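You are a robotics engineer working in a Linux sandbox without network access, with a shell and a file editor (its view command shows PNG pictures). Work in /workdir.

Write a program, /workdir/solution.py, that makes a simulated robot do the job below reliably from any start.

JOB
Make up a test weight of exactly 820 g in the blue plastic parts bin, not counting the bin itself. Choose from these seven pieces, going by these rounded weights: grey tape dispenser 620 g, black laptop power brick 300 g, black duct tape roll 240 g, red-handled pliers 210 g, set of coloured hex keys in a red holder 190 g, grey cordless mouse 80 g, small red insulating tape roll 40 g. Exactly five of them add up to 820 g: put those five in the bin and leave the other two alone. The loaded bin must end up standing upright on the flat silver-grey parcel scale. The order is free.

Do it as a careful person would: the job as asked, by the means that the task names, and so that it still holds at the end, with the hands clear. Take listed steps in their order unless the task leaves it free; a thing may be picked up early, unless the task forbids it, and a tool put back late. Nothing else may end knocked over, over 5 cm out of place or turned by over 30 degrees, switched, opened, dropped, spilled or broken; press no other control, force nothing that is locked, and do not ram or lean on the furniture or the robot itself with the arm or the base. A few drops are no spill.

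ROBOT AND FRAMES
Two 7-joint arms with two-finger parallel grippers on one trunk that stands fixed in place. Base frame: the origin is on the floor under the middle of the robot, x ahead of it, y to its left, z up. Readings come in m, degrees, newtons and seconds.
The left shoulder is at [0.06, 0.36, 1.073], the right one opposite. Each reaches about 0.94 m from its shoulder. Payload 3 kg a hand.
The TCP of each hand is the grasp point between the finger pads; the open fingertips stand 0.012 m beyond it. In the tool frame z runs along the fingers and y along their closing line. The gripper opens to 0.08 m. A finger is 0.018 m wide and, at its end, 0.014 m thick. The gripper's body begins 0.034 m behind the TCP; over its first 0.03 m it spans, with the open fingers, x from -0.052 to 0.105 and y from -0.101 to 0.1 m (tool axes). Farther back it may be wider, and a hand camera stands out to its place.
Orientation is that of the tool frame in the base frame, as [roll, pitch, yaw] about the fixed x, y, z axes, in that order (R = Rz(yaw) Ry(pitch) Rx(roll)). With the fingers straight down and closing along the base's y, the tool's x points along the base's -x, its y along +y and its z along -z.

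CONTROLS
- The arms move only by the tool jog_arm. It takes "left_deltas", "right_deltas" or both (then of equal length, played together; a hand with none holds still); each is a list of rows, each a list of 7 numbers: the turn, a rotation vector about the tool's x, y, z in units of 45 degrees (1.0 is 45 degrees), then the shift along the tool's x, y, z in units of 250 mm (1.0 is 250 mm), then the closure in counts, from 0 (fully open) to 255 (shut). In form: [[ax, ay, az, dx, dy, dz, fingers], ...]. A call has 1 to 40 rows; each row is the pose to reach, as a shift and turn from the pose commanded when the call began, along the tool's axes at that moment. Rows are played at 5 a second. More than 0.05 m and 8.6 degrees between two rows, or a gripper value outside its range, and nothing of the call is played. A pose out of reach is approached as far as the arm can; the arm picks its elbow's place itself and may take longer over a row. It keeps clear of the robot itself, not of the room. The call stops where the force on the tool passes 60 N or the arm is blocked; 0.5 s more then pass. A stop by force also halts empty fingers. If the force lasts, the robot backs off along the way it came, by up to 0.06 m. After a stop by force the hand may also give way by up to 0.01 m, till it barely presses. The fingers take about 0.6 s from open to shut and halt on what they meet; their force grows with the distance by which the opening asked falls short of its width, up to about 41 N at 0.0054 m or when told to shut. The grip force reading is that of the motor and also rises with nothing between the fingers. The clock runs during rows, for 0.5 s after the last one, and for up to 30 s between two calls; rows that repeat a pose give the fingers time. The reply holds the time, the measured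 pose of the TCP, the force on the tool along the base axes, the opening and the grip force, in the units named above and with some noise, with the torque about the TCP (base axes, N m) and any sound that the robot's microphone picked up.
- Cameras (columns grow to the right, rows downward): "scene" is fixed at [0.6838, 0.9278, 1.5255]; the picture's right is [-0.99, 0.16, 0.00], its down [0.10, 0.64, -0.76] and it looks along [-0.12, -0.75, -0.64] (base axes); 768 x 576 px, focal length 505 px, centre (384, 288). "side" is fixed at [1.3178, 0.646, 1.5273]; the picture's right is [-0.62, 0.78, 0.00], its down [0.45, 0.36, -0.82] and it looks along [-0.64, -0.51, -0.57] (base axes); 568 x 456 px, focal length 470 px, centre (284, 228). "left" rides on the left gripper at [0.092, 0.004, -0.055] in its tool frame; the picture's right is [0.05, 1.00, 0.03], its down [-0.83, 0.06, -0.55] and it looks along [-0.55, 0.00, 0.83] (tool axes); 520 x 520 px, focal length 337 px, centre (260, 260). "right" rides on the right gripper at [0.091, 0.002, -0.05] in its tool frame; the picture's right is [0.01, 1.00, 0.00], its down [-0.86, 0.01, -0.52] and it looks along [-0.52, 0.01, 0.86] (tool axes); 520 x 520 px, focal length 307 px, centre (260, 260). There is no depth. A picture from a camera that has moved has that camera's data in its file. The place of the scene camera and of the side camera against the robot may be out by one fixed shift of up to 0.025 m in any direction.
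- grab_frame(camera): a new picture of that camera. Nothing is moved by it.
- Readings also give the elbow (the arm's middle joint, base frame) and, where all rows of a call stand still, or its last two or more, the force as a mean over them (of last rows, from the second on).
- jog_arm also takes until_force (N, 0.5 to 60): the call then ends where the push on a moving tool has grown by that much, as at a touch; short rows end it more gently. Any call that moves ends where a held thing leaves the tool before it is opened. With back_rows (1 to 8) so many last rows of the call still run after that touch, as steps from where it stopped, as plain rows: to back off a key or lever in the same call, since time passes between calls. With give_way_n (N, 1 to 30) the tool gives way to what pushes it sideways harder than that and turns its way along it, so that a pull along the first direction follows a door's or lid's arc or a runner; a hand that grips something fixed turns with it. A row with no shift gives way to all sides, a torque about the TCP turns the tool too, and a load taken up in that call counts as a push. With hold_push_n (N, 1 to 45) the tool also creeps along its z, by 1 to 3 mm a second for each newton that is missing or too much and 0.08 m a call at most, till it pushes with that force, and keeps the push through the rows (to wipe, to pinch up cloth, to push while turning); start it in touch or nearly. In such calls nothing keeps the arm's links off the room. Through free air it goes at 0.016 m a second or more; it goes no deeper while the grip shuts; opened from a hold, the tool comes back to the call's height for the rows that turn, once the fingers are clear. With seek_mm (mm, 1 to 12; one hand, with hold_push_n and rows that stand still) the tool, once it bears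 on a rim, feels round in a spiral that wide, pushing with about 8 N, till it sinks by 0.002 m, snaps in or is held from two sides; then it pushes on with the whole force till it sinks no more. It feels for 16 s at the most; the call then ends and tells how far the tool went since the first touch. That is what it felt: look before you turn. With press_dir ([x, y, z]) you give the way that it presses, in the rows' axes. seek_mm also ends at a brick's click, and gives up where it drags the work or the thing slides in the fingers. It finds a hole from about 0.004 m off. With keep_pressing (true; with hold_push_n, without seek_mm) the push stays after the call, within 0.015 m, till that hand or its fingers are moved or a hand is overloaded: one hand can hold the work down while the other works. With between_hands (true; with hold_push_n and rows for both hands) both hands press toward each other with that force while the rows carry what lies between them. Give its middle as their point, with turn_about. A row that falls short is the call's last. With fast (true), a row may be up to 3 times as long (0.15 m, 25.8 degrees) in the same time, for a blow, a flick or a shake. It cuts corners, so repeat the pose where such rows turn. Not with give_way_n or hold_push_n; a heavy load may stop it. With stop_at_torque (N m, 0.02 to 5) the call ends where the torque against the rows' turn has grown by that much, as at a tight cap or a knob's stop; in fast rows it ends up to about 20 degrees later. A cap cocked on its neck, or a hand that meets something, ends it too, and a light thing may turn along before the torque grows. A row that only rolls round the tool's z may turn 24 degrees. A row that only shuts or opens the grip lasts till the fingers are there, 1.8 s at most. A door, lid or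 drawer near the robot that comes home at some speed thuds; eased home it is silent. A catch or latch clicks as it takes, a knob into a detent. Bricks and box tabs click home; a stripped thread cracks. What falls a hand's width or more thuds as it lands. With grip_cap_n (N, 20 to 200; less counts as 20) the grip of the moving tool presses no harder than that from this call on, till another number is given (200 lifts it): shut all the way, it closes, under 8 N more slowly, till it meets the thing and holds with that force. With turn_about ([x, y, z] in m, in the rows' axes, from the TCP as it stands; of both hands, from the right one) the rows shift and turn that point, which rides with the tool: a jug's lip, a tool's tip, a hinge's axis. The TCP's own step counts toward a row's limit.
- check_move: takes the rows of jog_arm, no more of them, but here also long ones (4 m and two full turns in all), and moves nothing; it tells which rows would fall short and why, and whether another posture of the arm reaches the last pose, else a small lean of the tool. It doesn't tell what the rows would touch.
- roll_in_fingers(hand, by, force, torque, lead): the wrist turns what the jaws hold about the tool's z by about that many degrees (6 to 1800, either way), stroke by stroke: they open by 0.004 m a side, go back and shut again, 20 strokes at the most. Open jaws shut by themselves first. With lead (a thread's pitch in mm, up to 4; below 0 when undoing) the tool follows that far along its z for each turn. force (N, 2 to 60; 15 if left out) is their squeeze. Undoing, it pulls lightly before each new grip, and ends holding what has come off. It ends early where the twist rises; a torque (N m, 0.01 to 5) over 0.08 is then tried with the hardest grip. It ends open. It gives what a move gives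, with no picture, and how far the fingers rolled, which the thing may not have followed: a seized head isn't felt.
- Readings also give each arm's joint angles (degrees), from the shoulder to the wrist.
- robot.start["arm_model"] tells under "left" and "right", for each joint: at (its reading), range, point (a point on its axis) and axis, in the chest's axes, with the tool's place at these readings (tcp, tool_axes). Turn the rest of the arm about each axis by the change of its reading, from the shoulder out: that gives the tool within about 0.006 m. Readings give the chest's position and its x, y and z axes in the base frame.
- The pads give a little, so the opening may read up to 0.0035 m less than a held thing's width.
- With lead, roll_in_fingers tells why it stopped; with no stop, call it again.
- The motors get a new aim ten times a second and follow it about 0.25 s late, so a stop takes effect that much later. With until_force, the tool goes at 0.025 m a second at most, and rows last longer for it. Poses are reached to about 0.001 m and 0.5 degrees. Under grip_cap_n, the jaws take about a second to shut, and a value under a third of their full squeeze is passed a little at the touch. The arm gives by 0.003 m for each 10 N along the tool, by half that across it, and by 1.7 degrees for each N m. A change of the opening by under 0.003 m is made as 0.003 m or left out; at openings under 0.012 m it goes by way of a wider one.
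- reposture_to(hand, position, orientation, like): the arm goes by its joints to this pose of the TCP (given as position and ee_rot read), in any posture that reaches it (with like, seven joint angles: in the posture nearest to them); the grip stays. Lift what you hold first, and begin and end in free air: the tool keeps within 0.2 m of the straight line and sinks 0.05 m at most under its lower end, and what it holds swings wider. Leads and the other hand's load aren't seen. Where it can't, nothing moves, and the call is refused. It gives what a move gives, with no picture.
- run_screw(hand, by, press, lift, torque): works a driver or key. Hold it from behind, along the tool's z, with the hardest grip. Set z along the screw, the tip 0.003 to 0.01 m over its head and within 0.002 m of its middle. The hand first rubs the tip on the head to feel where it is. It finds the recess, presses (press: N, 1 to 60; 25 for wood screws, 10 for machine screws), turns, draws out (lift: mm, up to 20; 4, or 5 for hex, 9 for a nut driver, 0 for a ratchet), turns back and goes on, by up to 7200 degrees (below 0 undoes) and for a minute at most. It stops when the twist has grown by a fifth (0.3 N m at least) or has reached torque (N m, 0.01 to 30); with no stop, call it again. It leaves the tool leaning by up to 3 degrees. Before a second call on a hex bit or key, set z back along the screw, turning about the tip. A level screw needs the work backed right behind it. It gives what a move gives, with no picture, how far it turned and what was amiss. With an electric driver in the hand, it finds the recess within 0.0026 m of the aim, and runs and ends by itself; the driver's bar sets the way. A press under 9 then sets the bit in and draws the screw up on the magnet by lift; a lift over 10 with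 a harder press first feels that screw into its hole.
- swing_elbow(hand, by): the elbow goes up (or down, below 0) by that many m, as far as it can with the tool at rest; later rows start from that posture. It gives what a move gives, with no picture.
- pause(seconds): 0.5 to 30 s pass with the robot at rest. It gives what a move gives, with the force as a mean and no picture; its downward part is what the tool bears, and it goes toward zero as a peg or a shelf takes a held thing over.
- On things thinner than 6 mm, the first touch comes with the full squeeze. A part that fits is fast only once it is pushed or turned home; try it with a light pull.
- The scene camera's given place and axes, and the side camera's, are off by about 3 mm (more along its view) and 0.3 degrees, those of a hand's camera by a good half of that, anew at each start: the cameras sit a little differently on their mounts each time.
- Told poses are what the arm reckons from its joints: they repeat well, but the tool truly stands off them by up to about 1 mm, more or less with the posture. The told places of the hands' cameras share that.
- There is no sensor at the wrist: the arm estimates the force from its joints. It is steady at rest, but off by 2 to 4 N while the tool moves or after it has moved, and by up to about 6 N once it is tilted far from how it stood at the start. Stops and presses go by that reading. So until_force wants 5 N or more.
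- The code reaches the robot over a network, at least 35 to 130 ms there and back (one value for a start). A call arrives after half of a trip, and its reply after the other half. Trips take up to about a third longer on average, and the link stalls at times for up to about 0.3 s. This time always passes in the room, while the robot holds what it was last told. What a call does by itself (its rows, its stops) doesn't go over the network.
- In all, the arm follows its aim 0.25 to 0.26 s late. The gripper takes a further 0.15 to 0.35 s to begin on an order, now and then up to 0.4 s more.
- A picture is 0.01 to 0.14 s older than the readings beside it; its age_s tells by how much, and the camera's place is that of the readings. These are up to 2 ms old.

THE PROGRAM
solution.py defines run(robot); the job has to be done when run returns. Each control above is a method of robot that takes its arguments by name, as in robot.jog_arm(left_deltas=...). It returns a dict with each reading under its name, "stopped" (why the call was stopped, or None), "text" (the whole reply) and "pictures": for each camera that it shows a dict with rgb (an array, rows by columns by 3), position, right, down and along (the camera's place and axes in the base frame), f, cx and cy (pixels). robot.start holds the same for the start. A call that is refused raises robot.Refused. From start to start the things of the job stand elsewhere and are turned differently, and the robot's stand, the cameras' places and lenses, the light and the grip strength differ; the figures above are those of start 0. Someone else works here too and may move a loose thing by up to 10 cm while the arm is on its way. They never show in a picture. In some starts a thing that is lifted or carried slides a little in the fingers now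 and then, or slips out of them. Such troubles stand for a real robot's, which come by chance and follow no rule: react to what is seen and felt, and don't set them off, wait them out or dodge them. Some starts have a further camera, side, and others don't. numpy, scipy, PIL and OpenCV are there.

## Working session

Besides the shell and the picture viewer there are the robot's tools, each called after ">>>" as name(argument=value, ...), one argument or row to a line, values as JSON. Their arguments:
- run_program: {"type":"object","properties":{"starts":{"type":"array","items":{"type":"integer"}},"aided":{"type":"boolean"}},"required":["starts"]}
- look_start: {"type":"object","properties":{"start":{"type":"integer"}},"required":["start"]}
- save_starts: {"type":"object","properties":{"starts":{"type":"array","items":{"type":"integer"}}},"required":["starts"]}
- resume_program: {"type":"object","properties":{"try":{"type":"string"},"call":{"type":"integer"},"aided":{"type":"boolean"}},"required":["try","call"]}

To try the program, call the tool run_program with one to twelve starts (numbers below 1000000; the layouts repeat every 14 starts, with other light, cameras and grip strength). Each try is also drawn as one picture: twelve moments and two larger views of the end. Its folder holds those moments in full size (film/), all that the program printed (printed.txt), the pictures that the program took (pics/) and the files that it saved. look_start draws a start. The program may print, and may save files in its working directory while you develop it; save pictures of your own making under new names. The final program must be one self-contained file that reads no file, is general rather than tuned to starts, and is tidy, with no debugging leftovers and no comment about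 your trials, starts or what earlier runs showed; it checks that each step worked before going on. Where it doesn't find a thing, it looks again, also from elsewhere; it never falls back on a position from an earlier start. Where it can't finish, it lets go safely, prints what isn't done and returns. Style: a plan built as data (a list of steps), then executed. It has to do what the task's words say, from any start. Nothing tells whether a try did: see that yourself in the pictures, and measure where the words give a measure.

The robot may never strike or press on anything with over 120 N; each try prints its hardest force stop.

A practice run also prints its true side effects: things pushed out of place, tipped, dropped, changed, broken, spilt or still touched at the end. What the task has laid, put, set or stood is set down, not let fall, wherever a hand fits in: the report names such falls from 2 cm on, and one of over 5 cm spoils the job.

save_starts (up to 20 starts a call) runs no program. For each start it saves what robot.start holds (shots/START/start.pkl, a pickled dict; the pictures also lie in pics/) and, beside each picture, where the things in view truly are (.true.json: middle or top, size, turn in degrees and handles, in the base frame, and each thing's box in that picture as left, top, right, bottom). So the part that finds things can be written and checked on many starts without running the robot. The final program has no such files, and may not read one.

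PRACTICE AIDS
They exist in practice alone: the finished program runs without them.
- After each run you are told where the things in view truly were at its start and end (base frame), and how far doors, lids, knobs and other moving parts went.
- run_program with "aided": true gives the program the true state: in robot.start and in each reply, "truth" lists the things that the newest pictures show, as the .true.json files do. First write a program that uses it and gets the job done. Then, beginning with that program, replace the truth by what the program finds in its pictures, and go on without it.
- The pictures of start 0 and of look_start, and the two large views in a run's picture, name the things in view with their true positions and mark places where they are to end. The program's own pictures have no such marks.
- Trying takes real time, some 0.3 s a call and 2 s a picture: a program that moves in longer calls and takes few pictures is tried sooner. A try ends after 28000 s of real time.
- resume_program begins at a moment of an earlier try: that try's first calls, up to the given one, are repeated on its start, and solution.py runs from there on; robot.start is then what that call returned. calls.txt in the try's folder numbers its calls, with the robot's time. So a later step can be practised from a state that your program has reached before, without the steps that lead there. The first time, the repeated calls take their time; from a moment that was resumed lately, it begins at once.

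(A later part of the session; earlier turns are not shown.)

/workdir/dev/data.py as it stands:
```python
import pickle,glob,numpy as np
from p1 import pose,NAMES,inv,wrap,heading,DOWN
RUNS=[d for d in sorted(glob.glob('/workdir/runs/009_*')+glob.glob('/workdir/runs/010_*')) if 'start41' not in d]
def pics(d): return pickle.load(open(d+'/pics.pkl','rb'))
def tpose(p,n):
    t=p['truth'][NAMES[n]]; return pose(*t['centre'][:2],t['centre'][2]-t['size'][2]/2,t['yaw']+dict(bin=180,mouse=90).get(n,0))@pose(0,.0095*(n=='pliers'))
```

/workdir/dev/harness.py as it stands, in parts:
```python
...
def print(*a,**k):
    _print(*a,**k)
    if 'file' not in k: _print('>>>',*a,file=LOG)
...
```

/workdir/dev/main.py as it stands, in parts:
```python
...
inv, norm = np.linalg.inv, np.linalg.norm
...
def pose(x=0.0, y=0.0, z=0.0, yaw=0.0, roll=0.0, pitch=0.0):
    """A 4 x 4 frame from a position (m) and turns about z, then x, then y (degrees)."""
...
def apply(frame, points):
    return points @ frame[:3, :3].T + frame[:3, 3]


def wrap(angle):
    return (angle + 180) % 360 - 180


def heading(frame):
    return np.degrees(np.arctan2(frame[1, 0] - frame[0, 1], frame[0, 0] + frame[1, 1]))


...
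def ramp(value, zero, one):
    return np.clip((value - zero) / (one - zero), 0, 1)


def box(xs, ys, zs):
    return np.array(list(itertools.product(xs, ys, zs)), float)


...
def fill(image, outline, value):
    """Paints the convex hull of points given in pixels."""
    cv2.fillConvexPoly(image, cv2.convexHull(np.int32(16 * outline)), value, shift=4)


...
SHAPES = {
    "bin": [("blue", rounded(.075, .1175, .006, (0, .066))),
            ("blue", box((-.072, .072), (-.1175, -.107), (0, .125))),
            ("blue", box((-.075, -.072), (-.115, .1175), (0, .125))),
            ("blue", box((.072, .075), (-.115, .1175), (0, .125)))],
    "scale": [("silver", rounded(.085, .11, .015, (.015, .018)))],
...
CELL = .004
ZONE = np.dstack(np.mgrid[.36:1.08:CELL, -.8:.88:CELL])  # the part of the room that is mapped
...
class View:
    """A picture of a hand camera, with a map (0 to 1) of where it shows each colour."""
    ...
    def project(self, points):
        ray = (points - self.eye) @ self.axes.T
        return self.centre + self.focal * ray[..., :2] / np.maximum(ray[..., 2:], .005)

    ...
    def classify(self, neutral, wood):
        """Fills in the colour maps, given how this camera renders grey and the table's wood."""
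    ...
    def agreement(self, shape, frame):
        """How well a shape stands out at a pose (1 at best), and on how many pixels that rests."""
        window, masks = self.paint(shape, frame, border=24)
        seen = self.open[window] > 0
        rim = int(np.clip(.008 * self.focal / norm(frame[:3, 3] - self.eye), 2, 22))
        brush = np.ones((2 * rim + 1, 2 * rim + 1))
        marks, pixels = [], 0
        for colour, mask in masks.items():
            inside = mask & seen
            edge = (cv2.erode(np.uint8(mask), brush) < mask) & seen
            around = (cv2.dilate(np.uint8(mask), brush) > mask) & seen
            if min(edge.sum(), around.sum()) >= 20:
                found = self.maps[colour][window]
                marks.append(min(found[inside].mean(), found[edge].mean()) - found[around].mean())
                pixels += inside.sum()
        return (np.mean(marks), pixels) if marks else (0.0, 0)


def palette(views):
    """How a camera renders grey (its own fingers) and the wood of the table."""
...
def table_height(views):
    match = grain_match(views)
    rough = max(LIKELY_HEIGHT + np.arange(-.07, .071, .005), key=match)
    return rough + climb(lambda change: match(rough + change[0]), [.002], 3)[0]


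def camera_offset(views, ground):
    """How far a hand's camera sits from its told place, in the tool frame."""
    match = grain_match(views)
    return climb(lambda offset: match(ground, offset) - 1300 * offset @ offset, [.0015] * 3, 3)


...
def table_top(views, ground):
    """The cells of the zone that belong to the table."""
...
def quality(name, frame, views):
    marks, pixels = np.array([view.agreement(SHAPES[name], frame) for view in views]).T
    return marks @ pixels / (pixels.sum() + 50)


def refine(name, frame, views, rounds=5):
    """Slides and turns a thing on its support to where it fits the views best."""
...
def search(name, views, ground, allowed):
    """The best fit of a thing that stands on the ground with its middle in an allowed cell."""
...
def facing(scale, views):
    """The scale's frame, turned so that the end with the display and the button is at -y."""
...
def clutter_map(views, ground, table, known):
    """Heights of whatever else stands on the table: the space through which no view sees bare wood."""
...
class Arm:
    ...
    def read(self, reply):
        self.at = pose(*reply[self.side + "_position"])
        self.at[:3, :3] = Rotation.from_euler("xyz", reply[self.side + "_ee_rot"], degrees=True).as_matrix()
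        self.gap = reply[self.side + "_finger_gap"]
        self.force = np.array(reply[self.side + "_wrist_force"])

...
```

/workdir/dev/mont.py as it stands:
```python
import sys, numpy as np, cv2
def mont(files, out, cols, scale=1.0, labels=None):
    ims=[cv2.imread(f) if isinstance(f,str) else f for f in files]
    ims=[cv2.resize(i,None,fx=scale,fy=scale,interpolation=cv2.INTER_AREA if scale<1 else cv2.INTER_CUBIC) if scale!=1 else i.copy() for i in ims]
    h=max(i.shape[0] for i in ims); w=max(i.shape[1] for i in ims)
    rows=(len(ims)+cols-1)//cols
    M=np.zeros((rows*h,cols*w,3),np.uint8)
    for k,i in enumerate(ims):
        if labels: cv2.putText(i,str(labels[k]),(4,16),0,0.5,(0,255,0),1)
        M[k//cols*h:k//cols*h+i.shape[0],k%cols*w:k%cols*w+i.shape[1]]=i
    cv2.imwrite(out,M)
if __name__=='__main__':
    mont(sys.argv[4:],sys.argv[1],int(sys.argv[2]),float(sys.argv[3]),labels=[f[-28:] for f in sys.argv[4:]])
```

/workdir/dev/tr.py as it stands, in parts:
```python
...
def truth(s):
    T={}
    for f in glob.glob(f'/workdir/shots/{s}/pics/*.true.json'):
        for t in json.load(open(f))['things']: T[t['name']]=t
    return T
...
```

>>> run_program(
  starts=[0,1,3,6,10,11,12,41],
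  aided=true,
)

```text
start 0: the program crashed; ended at 58 s after 34 calls; force stops 1, the hardest at 83 N; side effects: parts bin is still touched; picture: runs/011_start0/film.png
truly, at the start (base frame, m): laptop power brick middle [0.651, 0.528, 0.797], turned 94.0 degrees; parts bin middle [0.704, -0.151, 0.846], turned 113.0 degrees; hex key set middle [0.692, 0.223, 0.798], turned 176.0 degrees; pliers middle [0.731, 0.37, 0.791], turned 67.0 degrees; cordless mouse middle [0.82, 0.118, 0.802], turned 42.0 degrees; insulating tape middle [0.681, 0.091, 0.793], turned -102.0 degrees; parcel scale middle [0.827, -0.428, 0.793], turned -172.0 degrees
truly, at the end (base frame, m): laptop power brick middle [0.651, 0.528, 0.797], turned 94.0 degrees; parts bin middle [0.703, -0.149, 0.846], turned 113.0 degrees; hex key set middle [0.692, 0.223, 0.798], turned 176.0 degrees; pliers middle [0.731, 0.37, 0.791], turned 67.0 degrees; cordless mouse middle [0.82, 0.118, 0.802], turned 42.0 degrees; insulating tape middle [0.681, 0.091, 0.793], turned -102.0 degrees; parcel scale middle [0.827, -0.428, 0.793], turned -172.0 degrees; duct tape middle [0.909, -0.048, 0.808], turned 50.0 degrees; tape dispenser middle [0.926, 0.172, 0.82], turned 113.0 degrees; water bottle middle [0.968, -0.161, 0.89], turned 15.0 degrees; lid middle [0.968, -0.161, 0.994], turned 15.0 degrees; pine board middle [1.09, 0.068, 0.793], turned 5.0 degrees; sponge middle [1.085, -0.172, 0.8]; breaker rail board middle [0.912, 0.395, 0.792], turned -2.0 degrees
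truly, parts that move: sixteen amp breaker lever turns from -35 (shut) to 35 (open) degrees: -35 at the start, -35 to -35 on the way, -35 at the end; parcel scale tare button slides from 0 (shut) to 2 (open) mm: -0 at the start, -0 to -0 on the way, -0 at the end
Traceback (most recent call last):
  File "solution.py", line 631, in run
    try: _run(_Spy(robot))
         ~~~~^^^^^^^^^^^^^
  File "solution.py", line 590, in run
    a.move(up(T,.2),up(T,.012)); r=a.move(up(T,-.012),step=.002,until_force=8); print('touch',r,round((a.at[2,3]-z0)*1000,1),a.force); a.move(up(T,.2))
    ~~~~~~^^^^^^^^^^^^^^^^^^^^^
  File "solution.py", line 561, in move
    raise Trouble(f"the {self.side} arm stopped short ({reply['stopped'] or 'out of reach'})")
<run_path>.Trouble: the right arm stopped short (stopped in row 23 (right hand): the force on the tool passed its limit at 83 N (the readings are from after the stop); the commanded pose is now the measured one)

start 1: the program crashed; ended at 59 s after 34 calls; force stops 1, the hardest at 85 N; side effects: parts bin is still touched; picture: runs/011_start1/film.png
truly, at the start (base frame, m): laptop power brick middle [0.769, 0.183, 0.8], turned -157.0 degrees; parts bin middle [0.673, -0.136, 0.849], turned 104.0 degrees; hex key set middle [0.648, 0.246, 0.8], turned 29.0 degrees; pliers middle [0.662, 0.326, 0.794], turned 8.0 degrees; cordless mouse middle [0.686, 0.59, 0.804], turned -20.0 degrees; insulating tape middle [0.624, 0.095, 0.796], turned 70.0 degrees; parcel scale middle [0.775, -0.369, 0.795], turned -136.0 degrees; lid middle [0.541, 0.439, 0.996], turned -81.0 degrees; water bottle middle [0.541, 0.439, 0.893], turned -81.0 degrees; sixteen amp breaker lever middle [0.757, 0.464, 0.87], turned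 to -35.0 degrees (shut -35.0, open 35.0); sixteen amp breaker middle [0.76, 0.473, 0.833], turned 70.0 degrees
truly, at the end (base frame, m): laptop power brick middle [0.769, 0.183, 0.8], turned -157.0 degrees; parts bin middle [0.673, -0.129, 0.849], turned 103.0 degrees; hex key set middle [0.648, 0.246, 0.8], turned 29.0 degrees; pliers middle [0.662, 0.326, 0.794], turned 8.0 degrees; cordless mouse middle [0.686, 0.59, 0.804], turned -20.0 degrees; insulating tape middle [0.624, 0.095, 0.796], turned 70.0 degrees; parcel scale middle [0.775, -0.369, 0.795], turned -136.0 degrees; lid middle [0.541, 0.439, 0.996], turned -81.0 degrees; duct tape middle [0.886, 0.021, 0.81], turned -45.0 degrees; water bottle middle [0.541, 0.439, 0.893], turned -81.0 degrees; tape dispenser middle [0.902, 0.223, 0.822], turned 116.0 degrees; light bulb box middle [0.953, -0.131, 0.845], turned 139.0 degrees; sixteen amp breaker lever middle [0.757, 0.464, 0.87], turned to -35.0 degrees (shut -35.0, open 35.0); pine board middle [1.071, 0.126, 0.795], turned 9.0 degrees
truly, parts that move: sixteen amp breaker lever turns from -35 (shut) to 35 (open) degrees: -35 at the start, -35 to -35 on the way, -35 at the end; parcel scale tare button slides from 0 (shut) to 2 (open) mm: -0 at the start, -0 to -0 on the way, -0 at the end
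Traceback (most recent call last):
  File "solution.py", line 631, in run
    try: _run(_Spy(robot))
         ~~~~^^^^^^^^^^^^^
  File "solution.py", line 590, in run
    a.move(up(T,.2),up(T,.012)); r=a.move(up(T,-.012),step=.002,until_force=8); print('touch',r,round((a.at[2,3]-z0)*1000,1),a.force); a.move(up(T,.2))
    ~~~~~~^^^^^^^^^^^^^^^^^^^^^
  File "solution.py", line 561, in move
    raise Trouble(f"the {self.side} arm stopped short ({reply['stopped'] or 'out of reach'})")
<run_path>.Trouble: the right arm stopped short (stopped in row 22 (right hand): the force on the tool passed its limit at 85 N (the readings are from after the stop); the commanded pose is now the measured one)

start 3: the program crashed; ended at 59 s after 34 calls; force stops 1, the hardest at 104 N; side effects: parts bin is still touched; picture: runs/011_start3/film.png
truly, at the start (base frame, m): laptop power brick middle [0.698, 0.102, 0.785], turned -23.0 degrees; parts bin middle [0.639, -0.278, 0.833], turned -34.0 degrees; hex key set middle [0.785, 0.425, 0.785], turned -38.0 degrees; pliers middle [0.728, 0.232, 0.779], turned 165.0 degrees; cordless mouse middle [0.812, -0.005, 0.789], turned -108.0 degrees; insulating tape middle [0.61, -0.004, 0.78], turned 82.0 degrees; parcel scale middle [0.684, -0.561, 0.78], turned 165.0 degrees; parcel scale tare button middle [0.653, -0.464, 0.79], slid to -0.0 (shut 0.0, open 0.002); lid middle [0.653, 0.585, 0.981], turned -85.0 degrees
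truly, at the end (base frame, m): laptop power brick middle [0.698, 0.102, 0.785], turned -23.0 degrees; parts bin middle [0.64, -0.273, 0.833], turned -34.0 degrees; hex key set middle [0.785, 0.425, 0.785], turned -38.0 degrees; pliers middle [0.728, 0.232, 0.779], turned 165.0 degrees; cordless mouse middle [0.812, -0.005, 0.789], turned -108.0 degrees; insulating tape middle [0.61, -0.004, 0.78], turned 82.0 degrees; parcel scale middle [0.684, -0.561, 0.78], turned 165.0 degrees; tape dispenser middle [0.926, 0.004, 0.807], turned 103.0 degrees; duct tape middle [0.906, -0.222, 0.795], turned -19.0 degrees; lid middle [0.653, 0.585, 0.981], turned -85.0 degrees; water bottle middle [0.653, 0.585, 0.877], turned -85.0 degrees; breaker rail board middle [0.908, 0.251, 0.78], turned -3.0 degrees; sponge middle [0.989, -0.322, 0.787]; pine board middle [1.089, -0.086, 0.78], turned -2.0 degrees
truly, parts that move: parcel scale tare button slides from 0 (shut) to 2 (open) mm: -0 at the start, -0 to -0 on the way, -0 at the end; sixteen amp breaker lever turns from -35 (shut) to 35 (open) degrees: -35 at the start, -35 to -35 on the way, -35 at the end
Traceback (most recent call last):
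  File "solution.py", line 631, in run
    try: _run(_Spy(robot))
         ~~~~^^^^^^^^^^^^^
  File "solution.py", line 590, in run
    a.move(up(T,.2),up(T,.012)); r=a.move(up(T,-.012),step=.002,until_force=8); print('touch',r,round((a.at[2,3]-z0)*1000,1),a.force); a.move(up(T,.2))
    ~~~~~~^^^^^^^^^^^^^^^^^^^^^
  File "solution.py", line 561, in move
    raise Trouble(f"the {self.side} arm stopped short ({reply['stopped'] or 'out of reach'})")
<run_path>.Trouble: the right arm stopped short (stopped in row 20 (right hand): the force on the tool passed its limit at 104 N (the readings are from after the stop); the commanded pose is now the measured one)

start 6: the program ran to its end; ended at 64 s after 36 calls; force stops 0; side effects: none; picture: runs/011_start6/film.png
truly, at the start (base frame, m): laptop power brick middle [0.732, 0.145, 0.784], turned -161.0 degrees; parts bin middle [0.644, -0.085, 0.833], turned 113.0 degrees; hex key set middle [0.666, 0.413, 0.785], turned 26.0 degrees; pliers middle [0.692, 0.337, 0.778], turned 4.0 degrees; cordless mouse middle [0.695, 0.243, 0.789], turned 93.0 degrees; insulating tape middle [0.563, 0.161, 0.78], turned 153.0 degrees; parcel scale middle [0.672, -0.416, 0.78], turned 117.0 degrees; mug middle [0.658, 0.566, 0.818], turned 111.0 degrees
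truly, at the end (base frame, m): laptop power brick middle [0.732, 0.145, 0.784], turned -161.0 degrees; parts bin middle [0.644, -0.085, 0.833], turned 113.0 degrees; hex key set middle [0.666, 0.413, 0.785], turned 26.0 degrees; pliers middle [0.692, 0.337, 0.778], turned 4.0 degrees; cordless mouse middle [0.695, 0.243, 0.789], turned 93.0 degrees; insulating tape middle [0.563, 0.161, 0.78], turned 153.0 degrees; parcel scale middle [0.672, -0.416, 0.78], turned 117.0 degrees; duct tape middle [0.868, 0.014, 0.795], turned -13.0 degrees; tape dispenser middle [0.915, 0.206, 0.807], turned 84.0 degrees; light bulb box middle [0.913, -0.109, 0.83], turned 143.0 degrees; mug middle [0.658, 0.566, 0.818], turned 111.0 degrees
truly, parts that move: sixteen amp breaker lever turns from -35 (shut) to 35 (open) degrees: -35 at the start, -35 to -35 on the way, -35 at the end; parcel scale tare button slides from 0 (shut) to 2 (open) mm: -0 at the start, -0 to -0 on the way, -0 at the end
touch True 12.2 [-1.3  0.2 -0.4]

start 10: the program ran to its end; ended at 65 s after 36 calls; force stops 0; side effects: none; picture: runs/011_start10/film.png
truly, at the start (base frame, m): laptop power brick middle [0.655, 0.178, 0.804], turned 10.0 degrees; parts bin middle [0.673, -0.229, 0.852], turned -168.0 degrees; hex key set middle [0.75, 0.057, 0.804], turned 112.0 degrees; pliers middle [0.7, 0.339, 0.798], turned -37.0 degrees; cordless mouse middle [0.716, 0.482, 0.808], turned -7.0 degrees; insulating tape middle [0.607, 0.089, 0.799], turned 93.0 degrees; parcel scale middle [0.695, -0.476, 0.799], turned 103.0 degrees
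truly, at the end (base frame, m): laptop power brick middle [0.655, 0.178, 0.804], turned 10.0 degrees; parts bin middle [0.673, -0.229, 0.852], turned -168.0 degrees; hex key set middle [0.75, 0.057, 0.804], turned 112.0 degrees; pliers middle [0.7, 0.339, 0.798], turned -37.0 degrees; cordless mouse middle [0.716, 0.482, 0.808], turned -7.0 degrees; insulating tape middle [0.607, 0.089, 0.799], turned 93.0 degrees; parcel scale middle [0.695, -0.476, 0.799], turned 103.0 degrees; duct tape middle [0.873, -0.08, 0.814], turned -32.0 degrees; tape dispenser middle [0.894, 0.084, 0.826], turned 97.0 degrees; mug middle [0.879, -0.226, 0.837], turned 57.0 degrees; sixteen amp breaker lever middle [0.831, 0.401, 0.874], turned to -35.0 degrees (shut -35.0, open 35.0)
truly, parts that move: sixteen amp breaker lever turns from -35 (shut) to 35 (open) degrees: -35 at the start, -35 to -35 on the way, -35 at the end; parcel scale tare button slides from 0 (shut) to 2 (open) mm: -0 at the start, -0 to -0 on the way, -0 at the end
touch True 12.9 [-1.5  0.1  0.3]

start 11: the program crashed; ended at 59 s after 34 calls; force stops 1, the hardest at 96 N; side effects: parts bin is still touched; picture: runs/011_start11/film.png
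truly, at the start (base frame, m): laptop power brick middle [0.785, 0.126, 0.803], turned 41.0 degrees; parts bin middle [0.702, -0.141, 0.852], turned 60.0 degrees; hex key set middle [0.73, 0.434, 0.803], turned -124.0 degrees; pliers middle [0.713, 0.286, 0.797], turned -147.0 degrees; cordless mouse middle [0.727, 0.203, 0.807], turned -75.0 degrees; insulating tape middle [0.653, 0.081, 0.799], turned -86.0 degrees; parcel scale middle [0.739, -0.42, 0.798], turned -139.0 degrees; lid middle [0.716, 0.628, 0.999], turned -106.0 degrees; parcel scale tare button middle [0.641, -0.392, 0.808], slid to -0.0 (shut 0.0, open 0.002); pen pot middle [0.585, 0.566, 0.838], turned -157.0 degrees
truly, at the end (base frame, m): laptop power brick middle [0.785, 0.126, 0.803], turned 41.0 degrees; parts bin middle [0.703, -0.138, 0.852], turned 60.0 degrees; hex key set middle [0.73, 0.434, 0.803], turned -124.0 degrees; pliers middle [0.713, 0.286, 0.797], turned -147.0 degrees; cordless mouse middle [0.727, 0.203, 0.807], turned -75.0 degrees; insulating tape middle [0.653, 0.081, 0.799], turned -86.0 degrees; parcel scale middle [0.739, -0.42, 0.798], turned -139.0 degrees; tape dispenser middle [0.912, 0.153, 0.825], turned 92.0 degrees; duct tape middle [0.936, -0.061, 0.813], turned -18.0 degrees; lid middle [0.716, 0.628, 0.999], turned -106.0 degrees; pen pot middle [0.585, 0.566, 0.838], turned -157.0 degrees; parcel scale tare button middle [0.641, -0.392, 0.808], slid to -0.0 (shut 0.0, open 0.002); pine board middle [1.086, 0.078, 0.798], turned 6.0 degrees; water bottle middle [0.716, 0.628, 0.896], turned -106.0 degrees; breaker rail board middle [0.913, 0.38, 0.798], turned 5.0 degrees
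truly, parts that move: parcel scale tare button slides from 0 (shut) to 2 (open) mm: -0 at the start, -0 to -0 on the way, -0 at the end; sixteen amp breaker lever turns from -35 (shut) to 35 (open) degrees: -35 at the start, -35 to -35 on the way, -35 at the end
Traceback (most recent call last):
  File "solution.py", line 631, in run
    try: _run(_Spy(robot))
         ~~~~^^^^^^^^^^^^^
  File "solution.py", line 590, in run
    a.move(up(T,.2),up(T,.012)); r=a.move(up(T,-.012),step=.002,until_force=8); print('touch',r,round((a.at[2,3]-z0)*1000,1),a.force); a.move(up(T,.2))
    ~~~~~~^^^^^^^^^^^^^^^^^^^^^
  File "solution.py", line 561, in move
    raise Trouble(f"the {self.side} arm stopped short ({reply['stopped'] or 'out of reach'})")
<run_path>.Trouble: the right arm stopped short (stopped in row 22 (right hand): the force on the tool passed its limit at 96 N (the readings are from after the stop); the commanded pose is now the measured one)

start 12: the program ran to its end; ended at 64 s after 36 calls; force stops 0; side effects: none; picture: runs/011_start12/film.png
truly, at the start (base frame, m): laptop power brick middle [0.734, 0.116, 0.794], turned 148.0 degrees; parts bin middle [0.68, -0.063, 0.843], turned -70.0 degrees; hex key set middle [0.718, 0.307, 0.794], turned 10.0 degrees; pliers middle [0.682, 0.383, 0.788], turned 7.0 degrees; cordless mouse middle [0.575, 0.497, 0.798], turned 115.0 degrees; insulating tape middle [0.555, 0.152, 0.79], turned 49.0 degrees; parcel scale middle [0.75, -0.343, 0.789], turned 15.0 degrees
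truly, at the end (base frame, m): laptop power brick middle [0.734, 0.116, 0.794], turned 148.0 degrees; parts bin middle [0.682, -0.067, 0.843], turned -69.0 degrees; hex key set middle [0.718, 0.307, 0.794], turned 10.0 degrees; pliers middle [0.682, 0.383, 0.788], turned 7.0 degrees; cordless mouse middle [0.575, 0.497, 0.798], turned 115.0 degrees; insulating tape middle [0.555, 0.152, 0.79], turned 49.0 degrees; parcel scale middle [0.75, -0.343, 0.789], turned 15.0 degrees; duct tape middle [0.917, 0.022, 0.804], turned 14.0 degrees; tape dispenser middle [0.904, 0.217, 0.816], turned 98.0 degrees
truly, parts that move: sixteen amp breaker lever turns from -35 (shut) to 35 (open) degrees: -35 at the start, -35 to -35 on the way, -35 at the end; parcel scale tare button slides from 0 (shut) to 2 (open) mm: -0 at the start, -0 to -0 on the way, -0 at the end
touch True 11.6 [ 0.5  1.6 -0.4]

start 41: the program crashed; ended at 59 s after 34 calls; force stops 1, the hardest at 70 N; side effects: parts bin is still touched; picture: runs/011_start41/film.png
truly, at the start (base frame, m): laptop power brick middle [0.675, 0.425, 0.79], turned 53.0 degrees; parts bin middle [0.639, -0.143, 0.838], turned -151.0 degrees; hex key set middle [0.705, 0.15, 0.79], turned -99.0 degrees; pliers middle [0.721, 0.272, 0.784], turned 8.0 degrees; cordless mouse middle [0.785, 0.08, 0.794], turned -47.0 degrees; insulating tape middle [0.596, 0.104, 0.785], turned -110.0 degrees; parcel scale middle [0.607, -0.444, 0.785], turned -104.0 degrees
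truly, at the end (base frame, m): laptop power brick middle [0.675, 0.425, 0.79], turned 53.0 degrees; parts bin middle [0.639, -0.143, 0.839], turned -151.0 degrees; hex key set middle [0.705, 0.15, 0.79], turned -99.0 degrees; pliers middle [0.721, 0.272, 0.784], turned 8.0 degrees; cordless mouse middle [0.785, 0.08, 0.794], turned -47.0 degrees; insulating tape middle [0.596, 0.104, 0.785], turned -110.0 degrees; parcel scale middle [0.607, -0.444, 0.785], turned -104.0 degrees; tape dispenser middle [0.916, 0.122, 0.812], turned 60.0 degrees; duct tape middle [0.903, -0.101, 0.8], turned 50.0 degrees
truly, parts that move: parcel scale tare button slides from 0 (shut) to 2 (open) mm: -0 at the start, -0 to -0 on the way, -0 at the end; sixteen amp breaker lever turns from -35 (shut) to 35 (open) degrees: -35 at the start, -35 to -35 on the way, -35 at the end
Traceback (most recent call last):
  File "solution.py", line 631, in run
    try: _run(_Spy(robot))
         ~~~~^^^^^^^^^^^^^
  File "solution.py", line 590, in run
    a.move(up(T,.2),up(T,.012)); r=a.move(up(T,-.012),step=.002,until_force=8); print('touch',r,round((a.at[2,3]-z0)*1000,1),a.force); a.move(up(T,.2))
    ~~~~~~^^^^^^^^^^^^^^^^^^^^^
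  File "solution.py", line 561, in move
    raise Trouble(f"the {self.side} arm stopped short ({reply['stopped'] or 'out of reach'})")
<run_path>.Trouble: the right arm stopped short (stopped in row 21 (right hand): the force on the tool passed its limit at 70 N (the readings are from after the stop); the commanded pose is now the measured one)
```

```bash
cd /workdir/dev; cat > pv.py <<'EOF'
import sys,pickle,glob,re,cv2
from mont import mont
def folder(n):
    n=str(n)
    if '_' in n: a,b=n.split('_'); return glob.glob(f'/workdir/runs/{int(a):03d}_start{b}')[0]
    return glob.glob(f'/workdir/runs/{int(n):03d}_*')[0]
def load(n):
    P=pickle.load(open((n if '/' in str(n) else folder(n))+'/pics.pkl','rb'))
    for p in P:
        if 'jpg' in p: p['rgb']=cv2.imdecode(p['jpg'],1)
    return P
if __name__=='__main__':
    P=[(n,i,p) for n in sys.argv[1].split(',') for i,p in enumerate(load(n)) if re.search(sys.argv[2],f"#{i} {p['tag']} {p['cam']}")]
    mont([p['rgb'][...,::-1].copy() for n,i,p in P],'/workdir/view/a.jpg',int(sys.argv[3]),float(sys.argv[4]),[f"{n} {i} {p['tag'].split('<')[0]}" for n,i,p in P]); print(len(P))
EOF
cat > u1.py <<'EOF'
import glob,time,sys
from main import *
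from pv import load; from mont import mont
from data import tpose
def show(H,table,truth):
    im=cv2.applyColorMap(np.uint8(np.clip(H/.15,0,1)*255),cv2.COLORMAP_JET); im[H==0]=60; im[~table]=0
    im=cv2.resize(im,None,fx=1.8,fy=1.8,interpolation=cv2.INTER_NEAREST)
    for t in truth.values():
        if 'size' not in t or t['size'][2]<.03 or 'mouse' in t['name']: continue
        P=apply(pose(*t['centre'],t.get('yaw',0)),box((-.5,.5),(-.5,.5),[0])*t['size'])[[0,1,3,2]]
        uv=np.int32(((P[:,:2]-ZONE[0,0])/CELL*1.8)[:,::-1]); cv2.polylines(im,[uv],True,(255,255,255))
        m=np.zeros(H.shape,np.uint8); fill(m,uv/1.8,1)
        if m.any(): cv2.putText(im,'%d/%d'%(H[m>0].max()*100,t['size'][2]*100),tuple(map(int,uv.max(0)-[30,-10])),0,.4,(255,255,255))
    return im
def prep(d):
    P=[p for p in load(d)][:14]; V=[View(p,p['tool'],p['gap']) for p in P]; truth={}
    for p in P: truth.update(p['truth'])
    G=[[v for v,p in zip(V,P) if p['cam']==c] for c in('left','right')]
    for g in G:
        pal=palette(g)
        for v in g: v.classify(*pal)
    q=dict(truth=truth); z0=tpose(q,'bin')[2,3]; print(d[-7:],'dz %.1f'%((table_height(V)-z0)*1000),end=' ')
    for g in G:
        o=camera_offset(g,z0)
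        for v in g: v.eye+=v.tool[:3,:3]@o
    return V,q,z0
if __name__=='__main__':
  ims=[]
  for d in sorted(glob.glob('/workdir/runs/'+sys.argv[1])):
    t=time.time(); V,q,z0=prep(d)
    table=table_top(V,z0); K={}
    for n in SHAPES:
        F=refine(n,search(n,V,z0,table),V); T=tpose(q,n)
        if n=='scale': F=facing(F,V)
        K[n]=F; B=search(n,V,z0,table&(norm(ZONE-T[:2,3],axis=-1)>.12))
        print(n[:2],'%.2f %.2f %1.0f %4.0f'%(quality(n,F,V),quality(n,B,V),norm((F-T)[:2,3])*1000,wrap(heading(F)-heading(T))),end='|')
    ims.append(show(clutter_map(V,z0,table,K),table,q['truth'])); print('%.0fs'%(time.time()-t))
  mont(ims,'/workdir/view/a.jpg',2,1)
EOF
time python3 u1.py '011_*'
```

```text
_start0 dz -2.0 Traceback (most recent call last):
  File "/workdir/dev/u1.py", line 33, in <module>
    F=refine(n,search(n,V,z0,table),V); T=tpose(q,n)
               ~~~~~~^^^^^^^^^^^^^^
  File "/workdir/dev/main.py", line 396, in search
    return max(fits, key=lambda frame: quality(name, frame, views))
  File "/workdir/dev/main.py", line 396, in <lambda>
    return max(fits, key=lambda frame: quality(name, frame, views))
                                       ~~~~~~~^^^^^^^^^^^^^^^^^^^^
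  File "/workdir/dev/main.py", line 367, in quality
    marks, pixels = np.array([view.agreement(SHAPES[name], frame) for view in views]).T
                              ~~~~~~~~~~~~~~^^^^^^^^^^^^^^^^^^^^^
  File "/workdir/dev/main.py", line 284, in agreement
    edge = (cv2.erode(np.uint8(mask), brush) < mask) & seen
            ~~~~~~~~~^^^^^^^^^^^^^^^^^^^^^^^
cv2.error: OpenCV(4.12.0) /io/opencv/modules/imgproc/src/morph.dispatch.cpp:1025: error: (-215:Assertion failed) !src.empty() in function 'erode'


real	0m5.595s
user	0m5.530s
sys	0m0.218s
```

View /workdir/view/a.jpg

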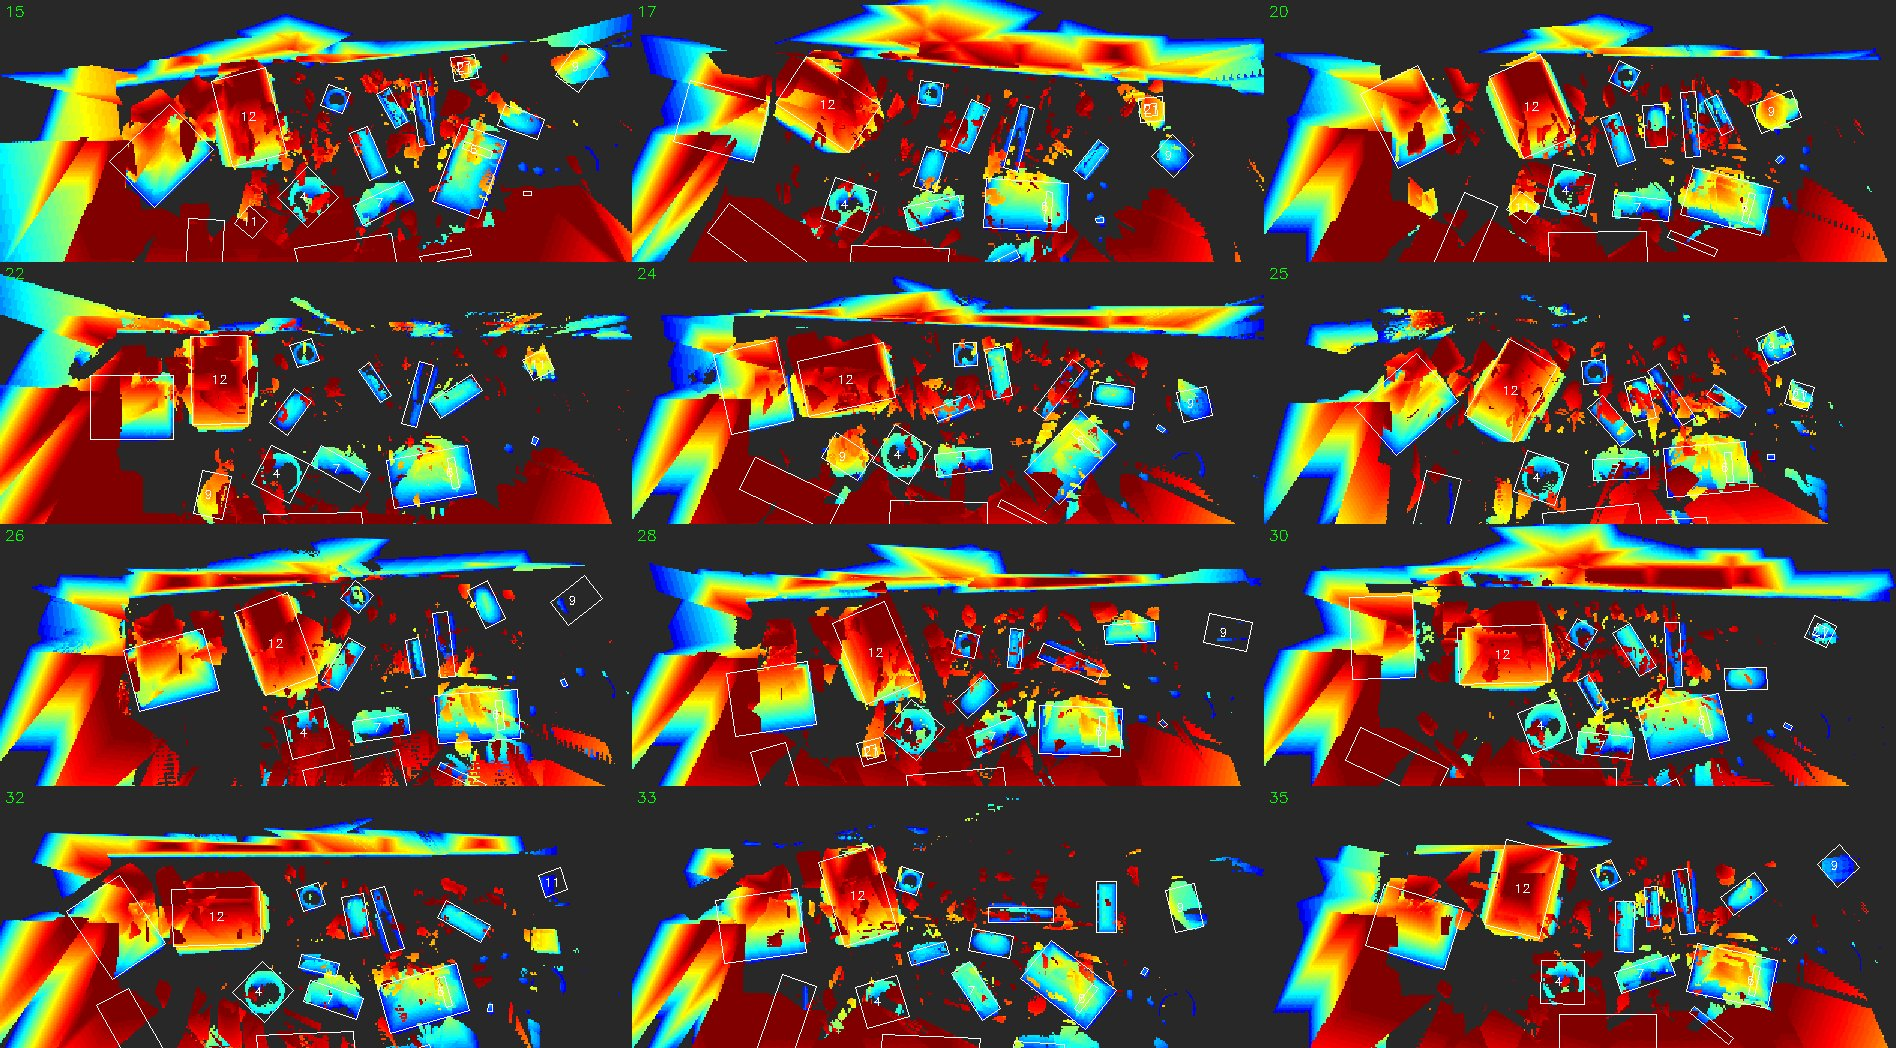

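```bash
cd /workdir/dev; python3 - <<'EOF'
s=open('main.py').read()
s=s.replace('''        seen = self.open[window] > 0
        rim =''','''        seen = self.open[window] > 0
        if not seen.any():
            return 0.0, 0
        rim =''')
open('main.py','w').write(s)
EOF
time python3 u1.py '011_*'
```

```text
_start0 dz -2.0 bi 0.14 0.14 601   65|sc 0.29 0.29 828  -10|br 0.60 0.17 1    0|ta 0.73 0.22 1  102|pl 0.65 0.29 3    1|ke 0.37 0.18 5  180|mo 0.66 0.27 1   -0|14s
_start1 dz -1.5 bi 0.42 0.09 1   -0|sc 0.66 0.25 1    0|br 0.60 0.12 2 -179|ta 0.79 0.18 1  -70|pl 0.65 0.28 3   -0|ke 0.40 0.16 8    0|mo 0.63 0.33 1    0|14s
start10 dz -1.5 bi 0.08 0.09 644   39|sc 0.24 0.24 878  -54|br 0.37 0.18 4    0|ta 0.76 0.22 1  -83|pl 0.66 0.35 5   -0|ke 0.35 0.15 1   -1|mo 0.51 0.43 2    1|13s
start11 dz 5.5 bi 0.48 0.15 0    0|sc 0.63 0.28 1    2|br 0.57 0.18 1    1|ta 0.66 0.23 1   96|pl 0.61 0.29 3   -0|ke 0.41 0.18 2  180|mo 0.52 0.32 3    2|14s
start12 dz 0.0 bi 0.11 0.12 585 -107|sc 0.31 0.30 822  169|br 0.47 0.17 2    1|ta 0.59 0.18 1  -49|pl 0.61 0.32 4    1|ke 0.22 0.13 5   -1|mo 0.59 0.34 2 -178|16s
_start3 dz -4.0 bi 0.18 0.18 607   31|sc 0.25 0.28 846   12|br 0.57 0.17 2 -179|ta 0.77 0.22 1  -82|pl 0.65 0.28 4    1|ke 0.41 0.23 6  180|mo 0.67 0.25 3  179|16s
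start41 dz 2.5 bi 0.49 0.14 1    0|sc 0.56 0.37 1   -0|br 0.61 0.23 2   -1|ta 0.73 0.20 1  110|pl 0.58 0.24 4    1|ke 0.29 0.14 3  180|mo 0.52 0.21 2    1|16s
_start6 dz -1.0 bi 0.10 0.10 594   55|sc 0.23 0.23 879   48|br 0.48 0.12 3  179|ta 0.73 0.19 1 -153|pl 0.63 0.33 3    0|ke 0.40 0.17 4   -0|mo 0.60 0.31 2 -177|14s
real	1m58.589s
user	1m57.873s
sys	0m0.820s
```

View /workdir/view/a.jpg

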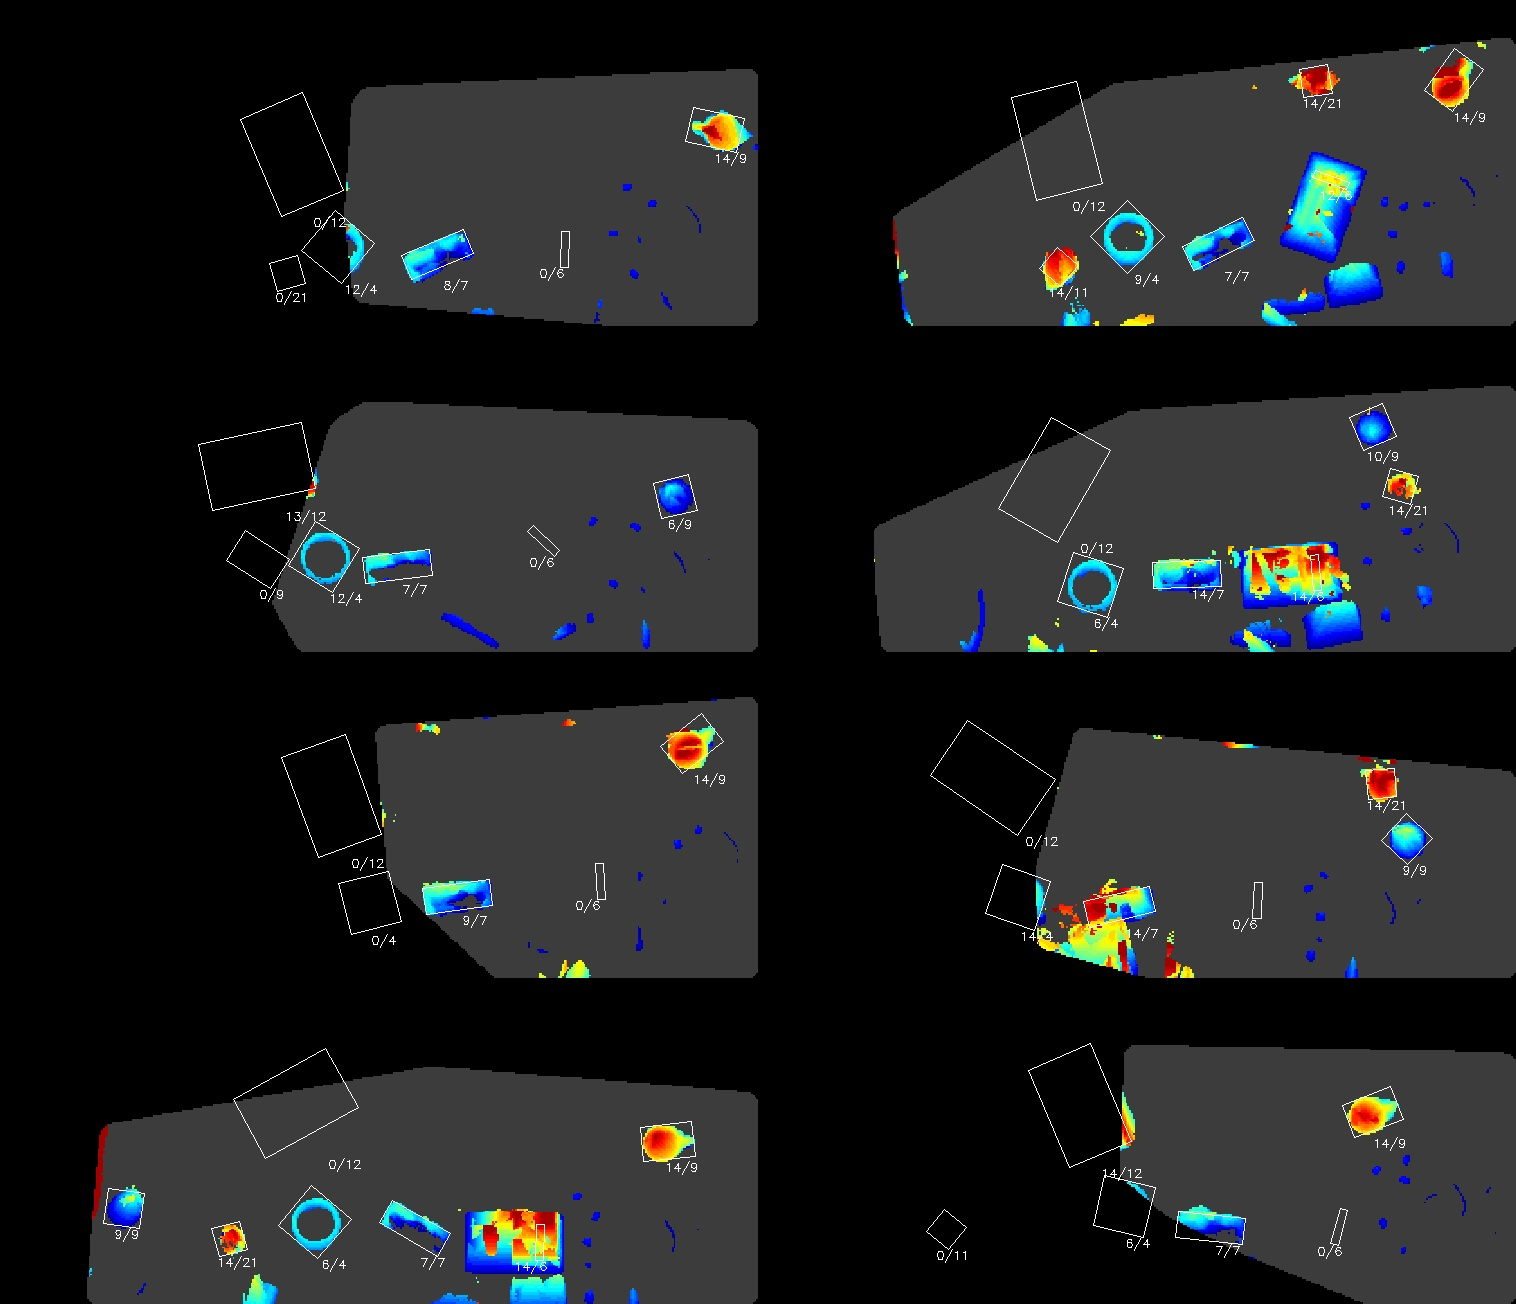

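```bash
cd /workdir/dev; cat > u2.py <<'EOF'
from u1 import *
def cls(v):
    m=v.maps; c=lambda k,col:m[k][...,None]*np.array(col)
    return np.uint8(np.clip(c('red',(0,0,255))+ramp(m['blue'],.5,1)[...,None]*[255,0,0]+c('wood',(0,110,110))+c('grey',(120,120,120))+c('black',(100,-100,100)),0,255)*v.open[...,None])
def draw(im,v,sh,T,col=(0,255,0)):
    for _,P in sh: cv2.polylines(im,[cv2.convexHull(np.int32(16*np.clip(v.project(apply(T,P)),-3000,3000)))],True,col,1,cv2.LINE_AA,4)
    return im
if __name__=='__main__':
    from pv import folder
    d=folder(sys.argv[1]); V,q,z0=prep(d); P=load(d); I=eval(sys.argv[2])
    mont([P[i]['rgb'][...,::-1] for i in I]+[cls(V[i]) for i in I],'/workdir/view/b.jpg',len(I),.5)
EOF
python3 u2.py 11_0 '(4,6,7,9,11,12,13)'
```

```text
_start0 dz -2.0 
```

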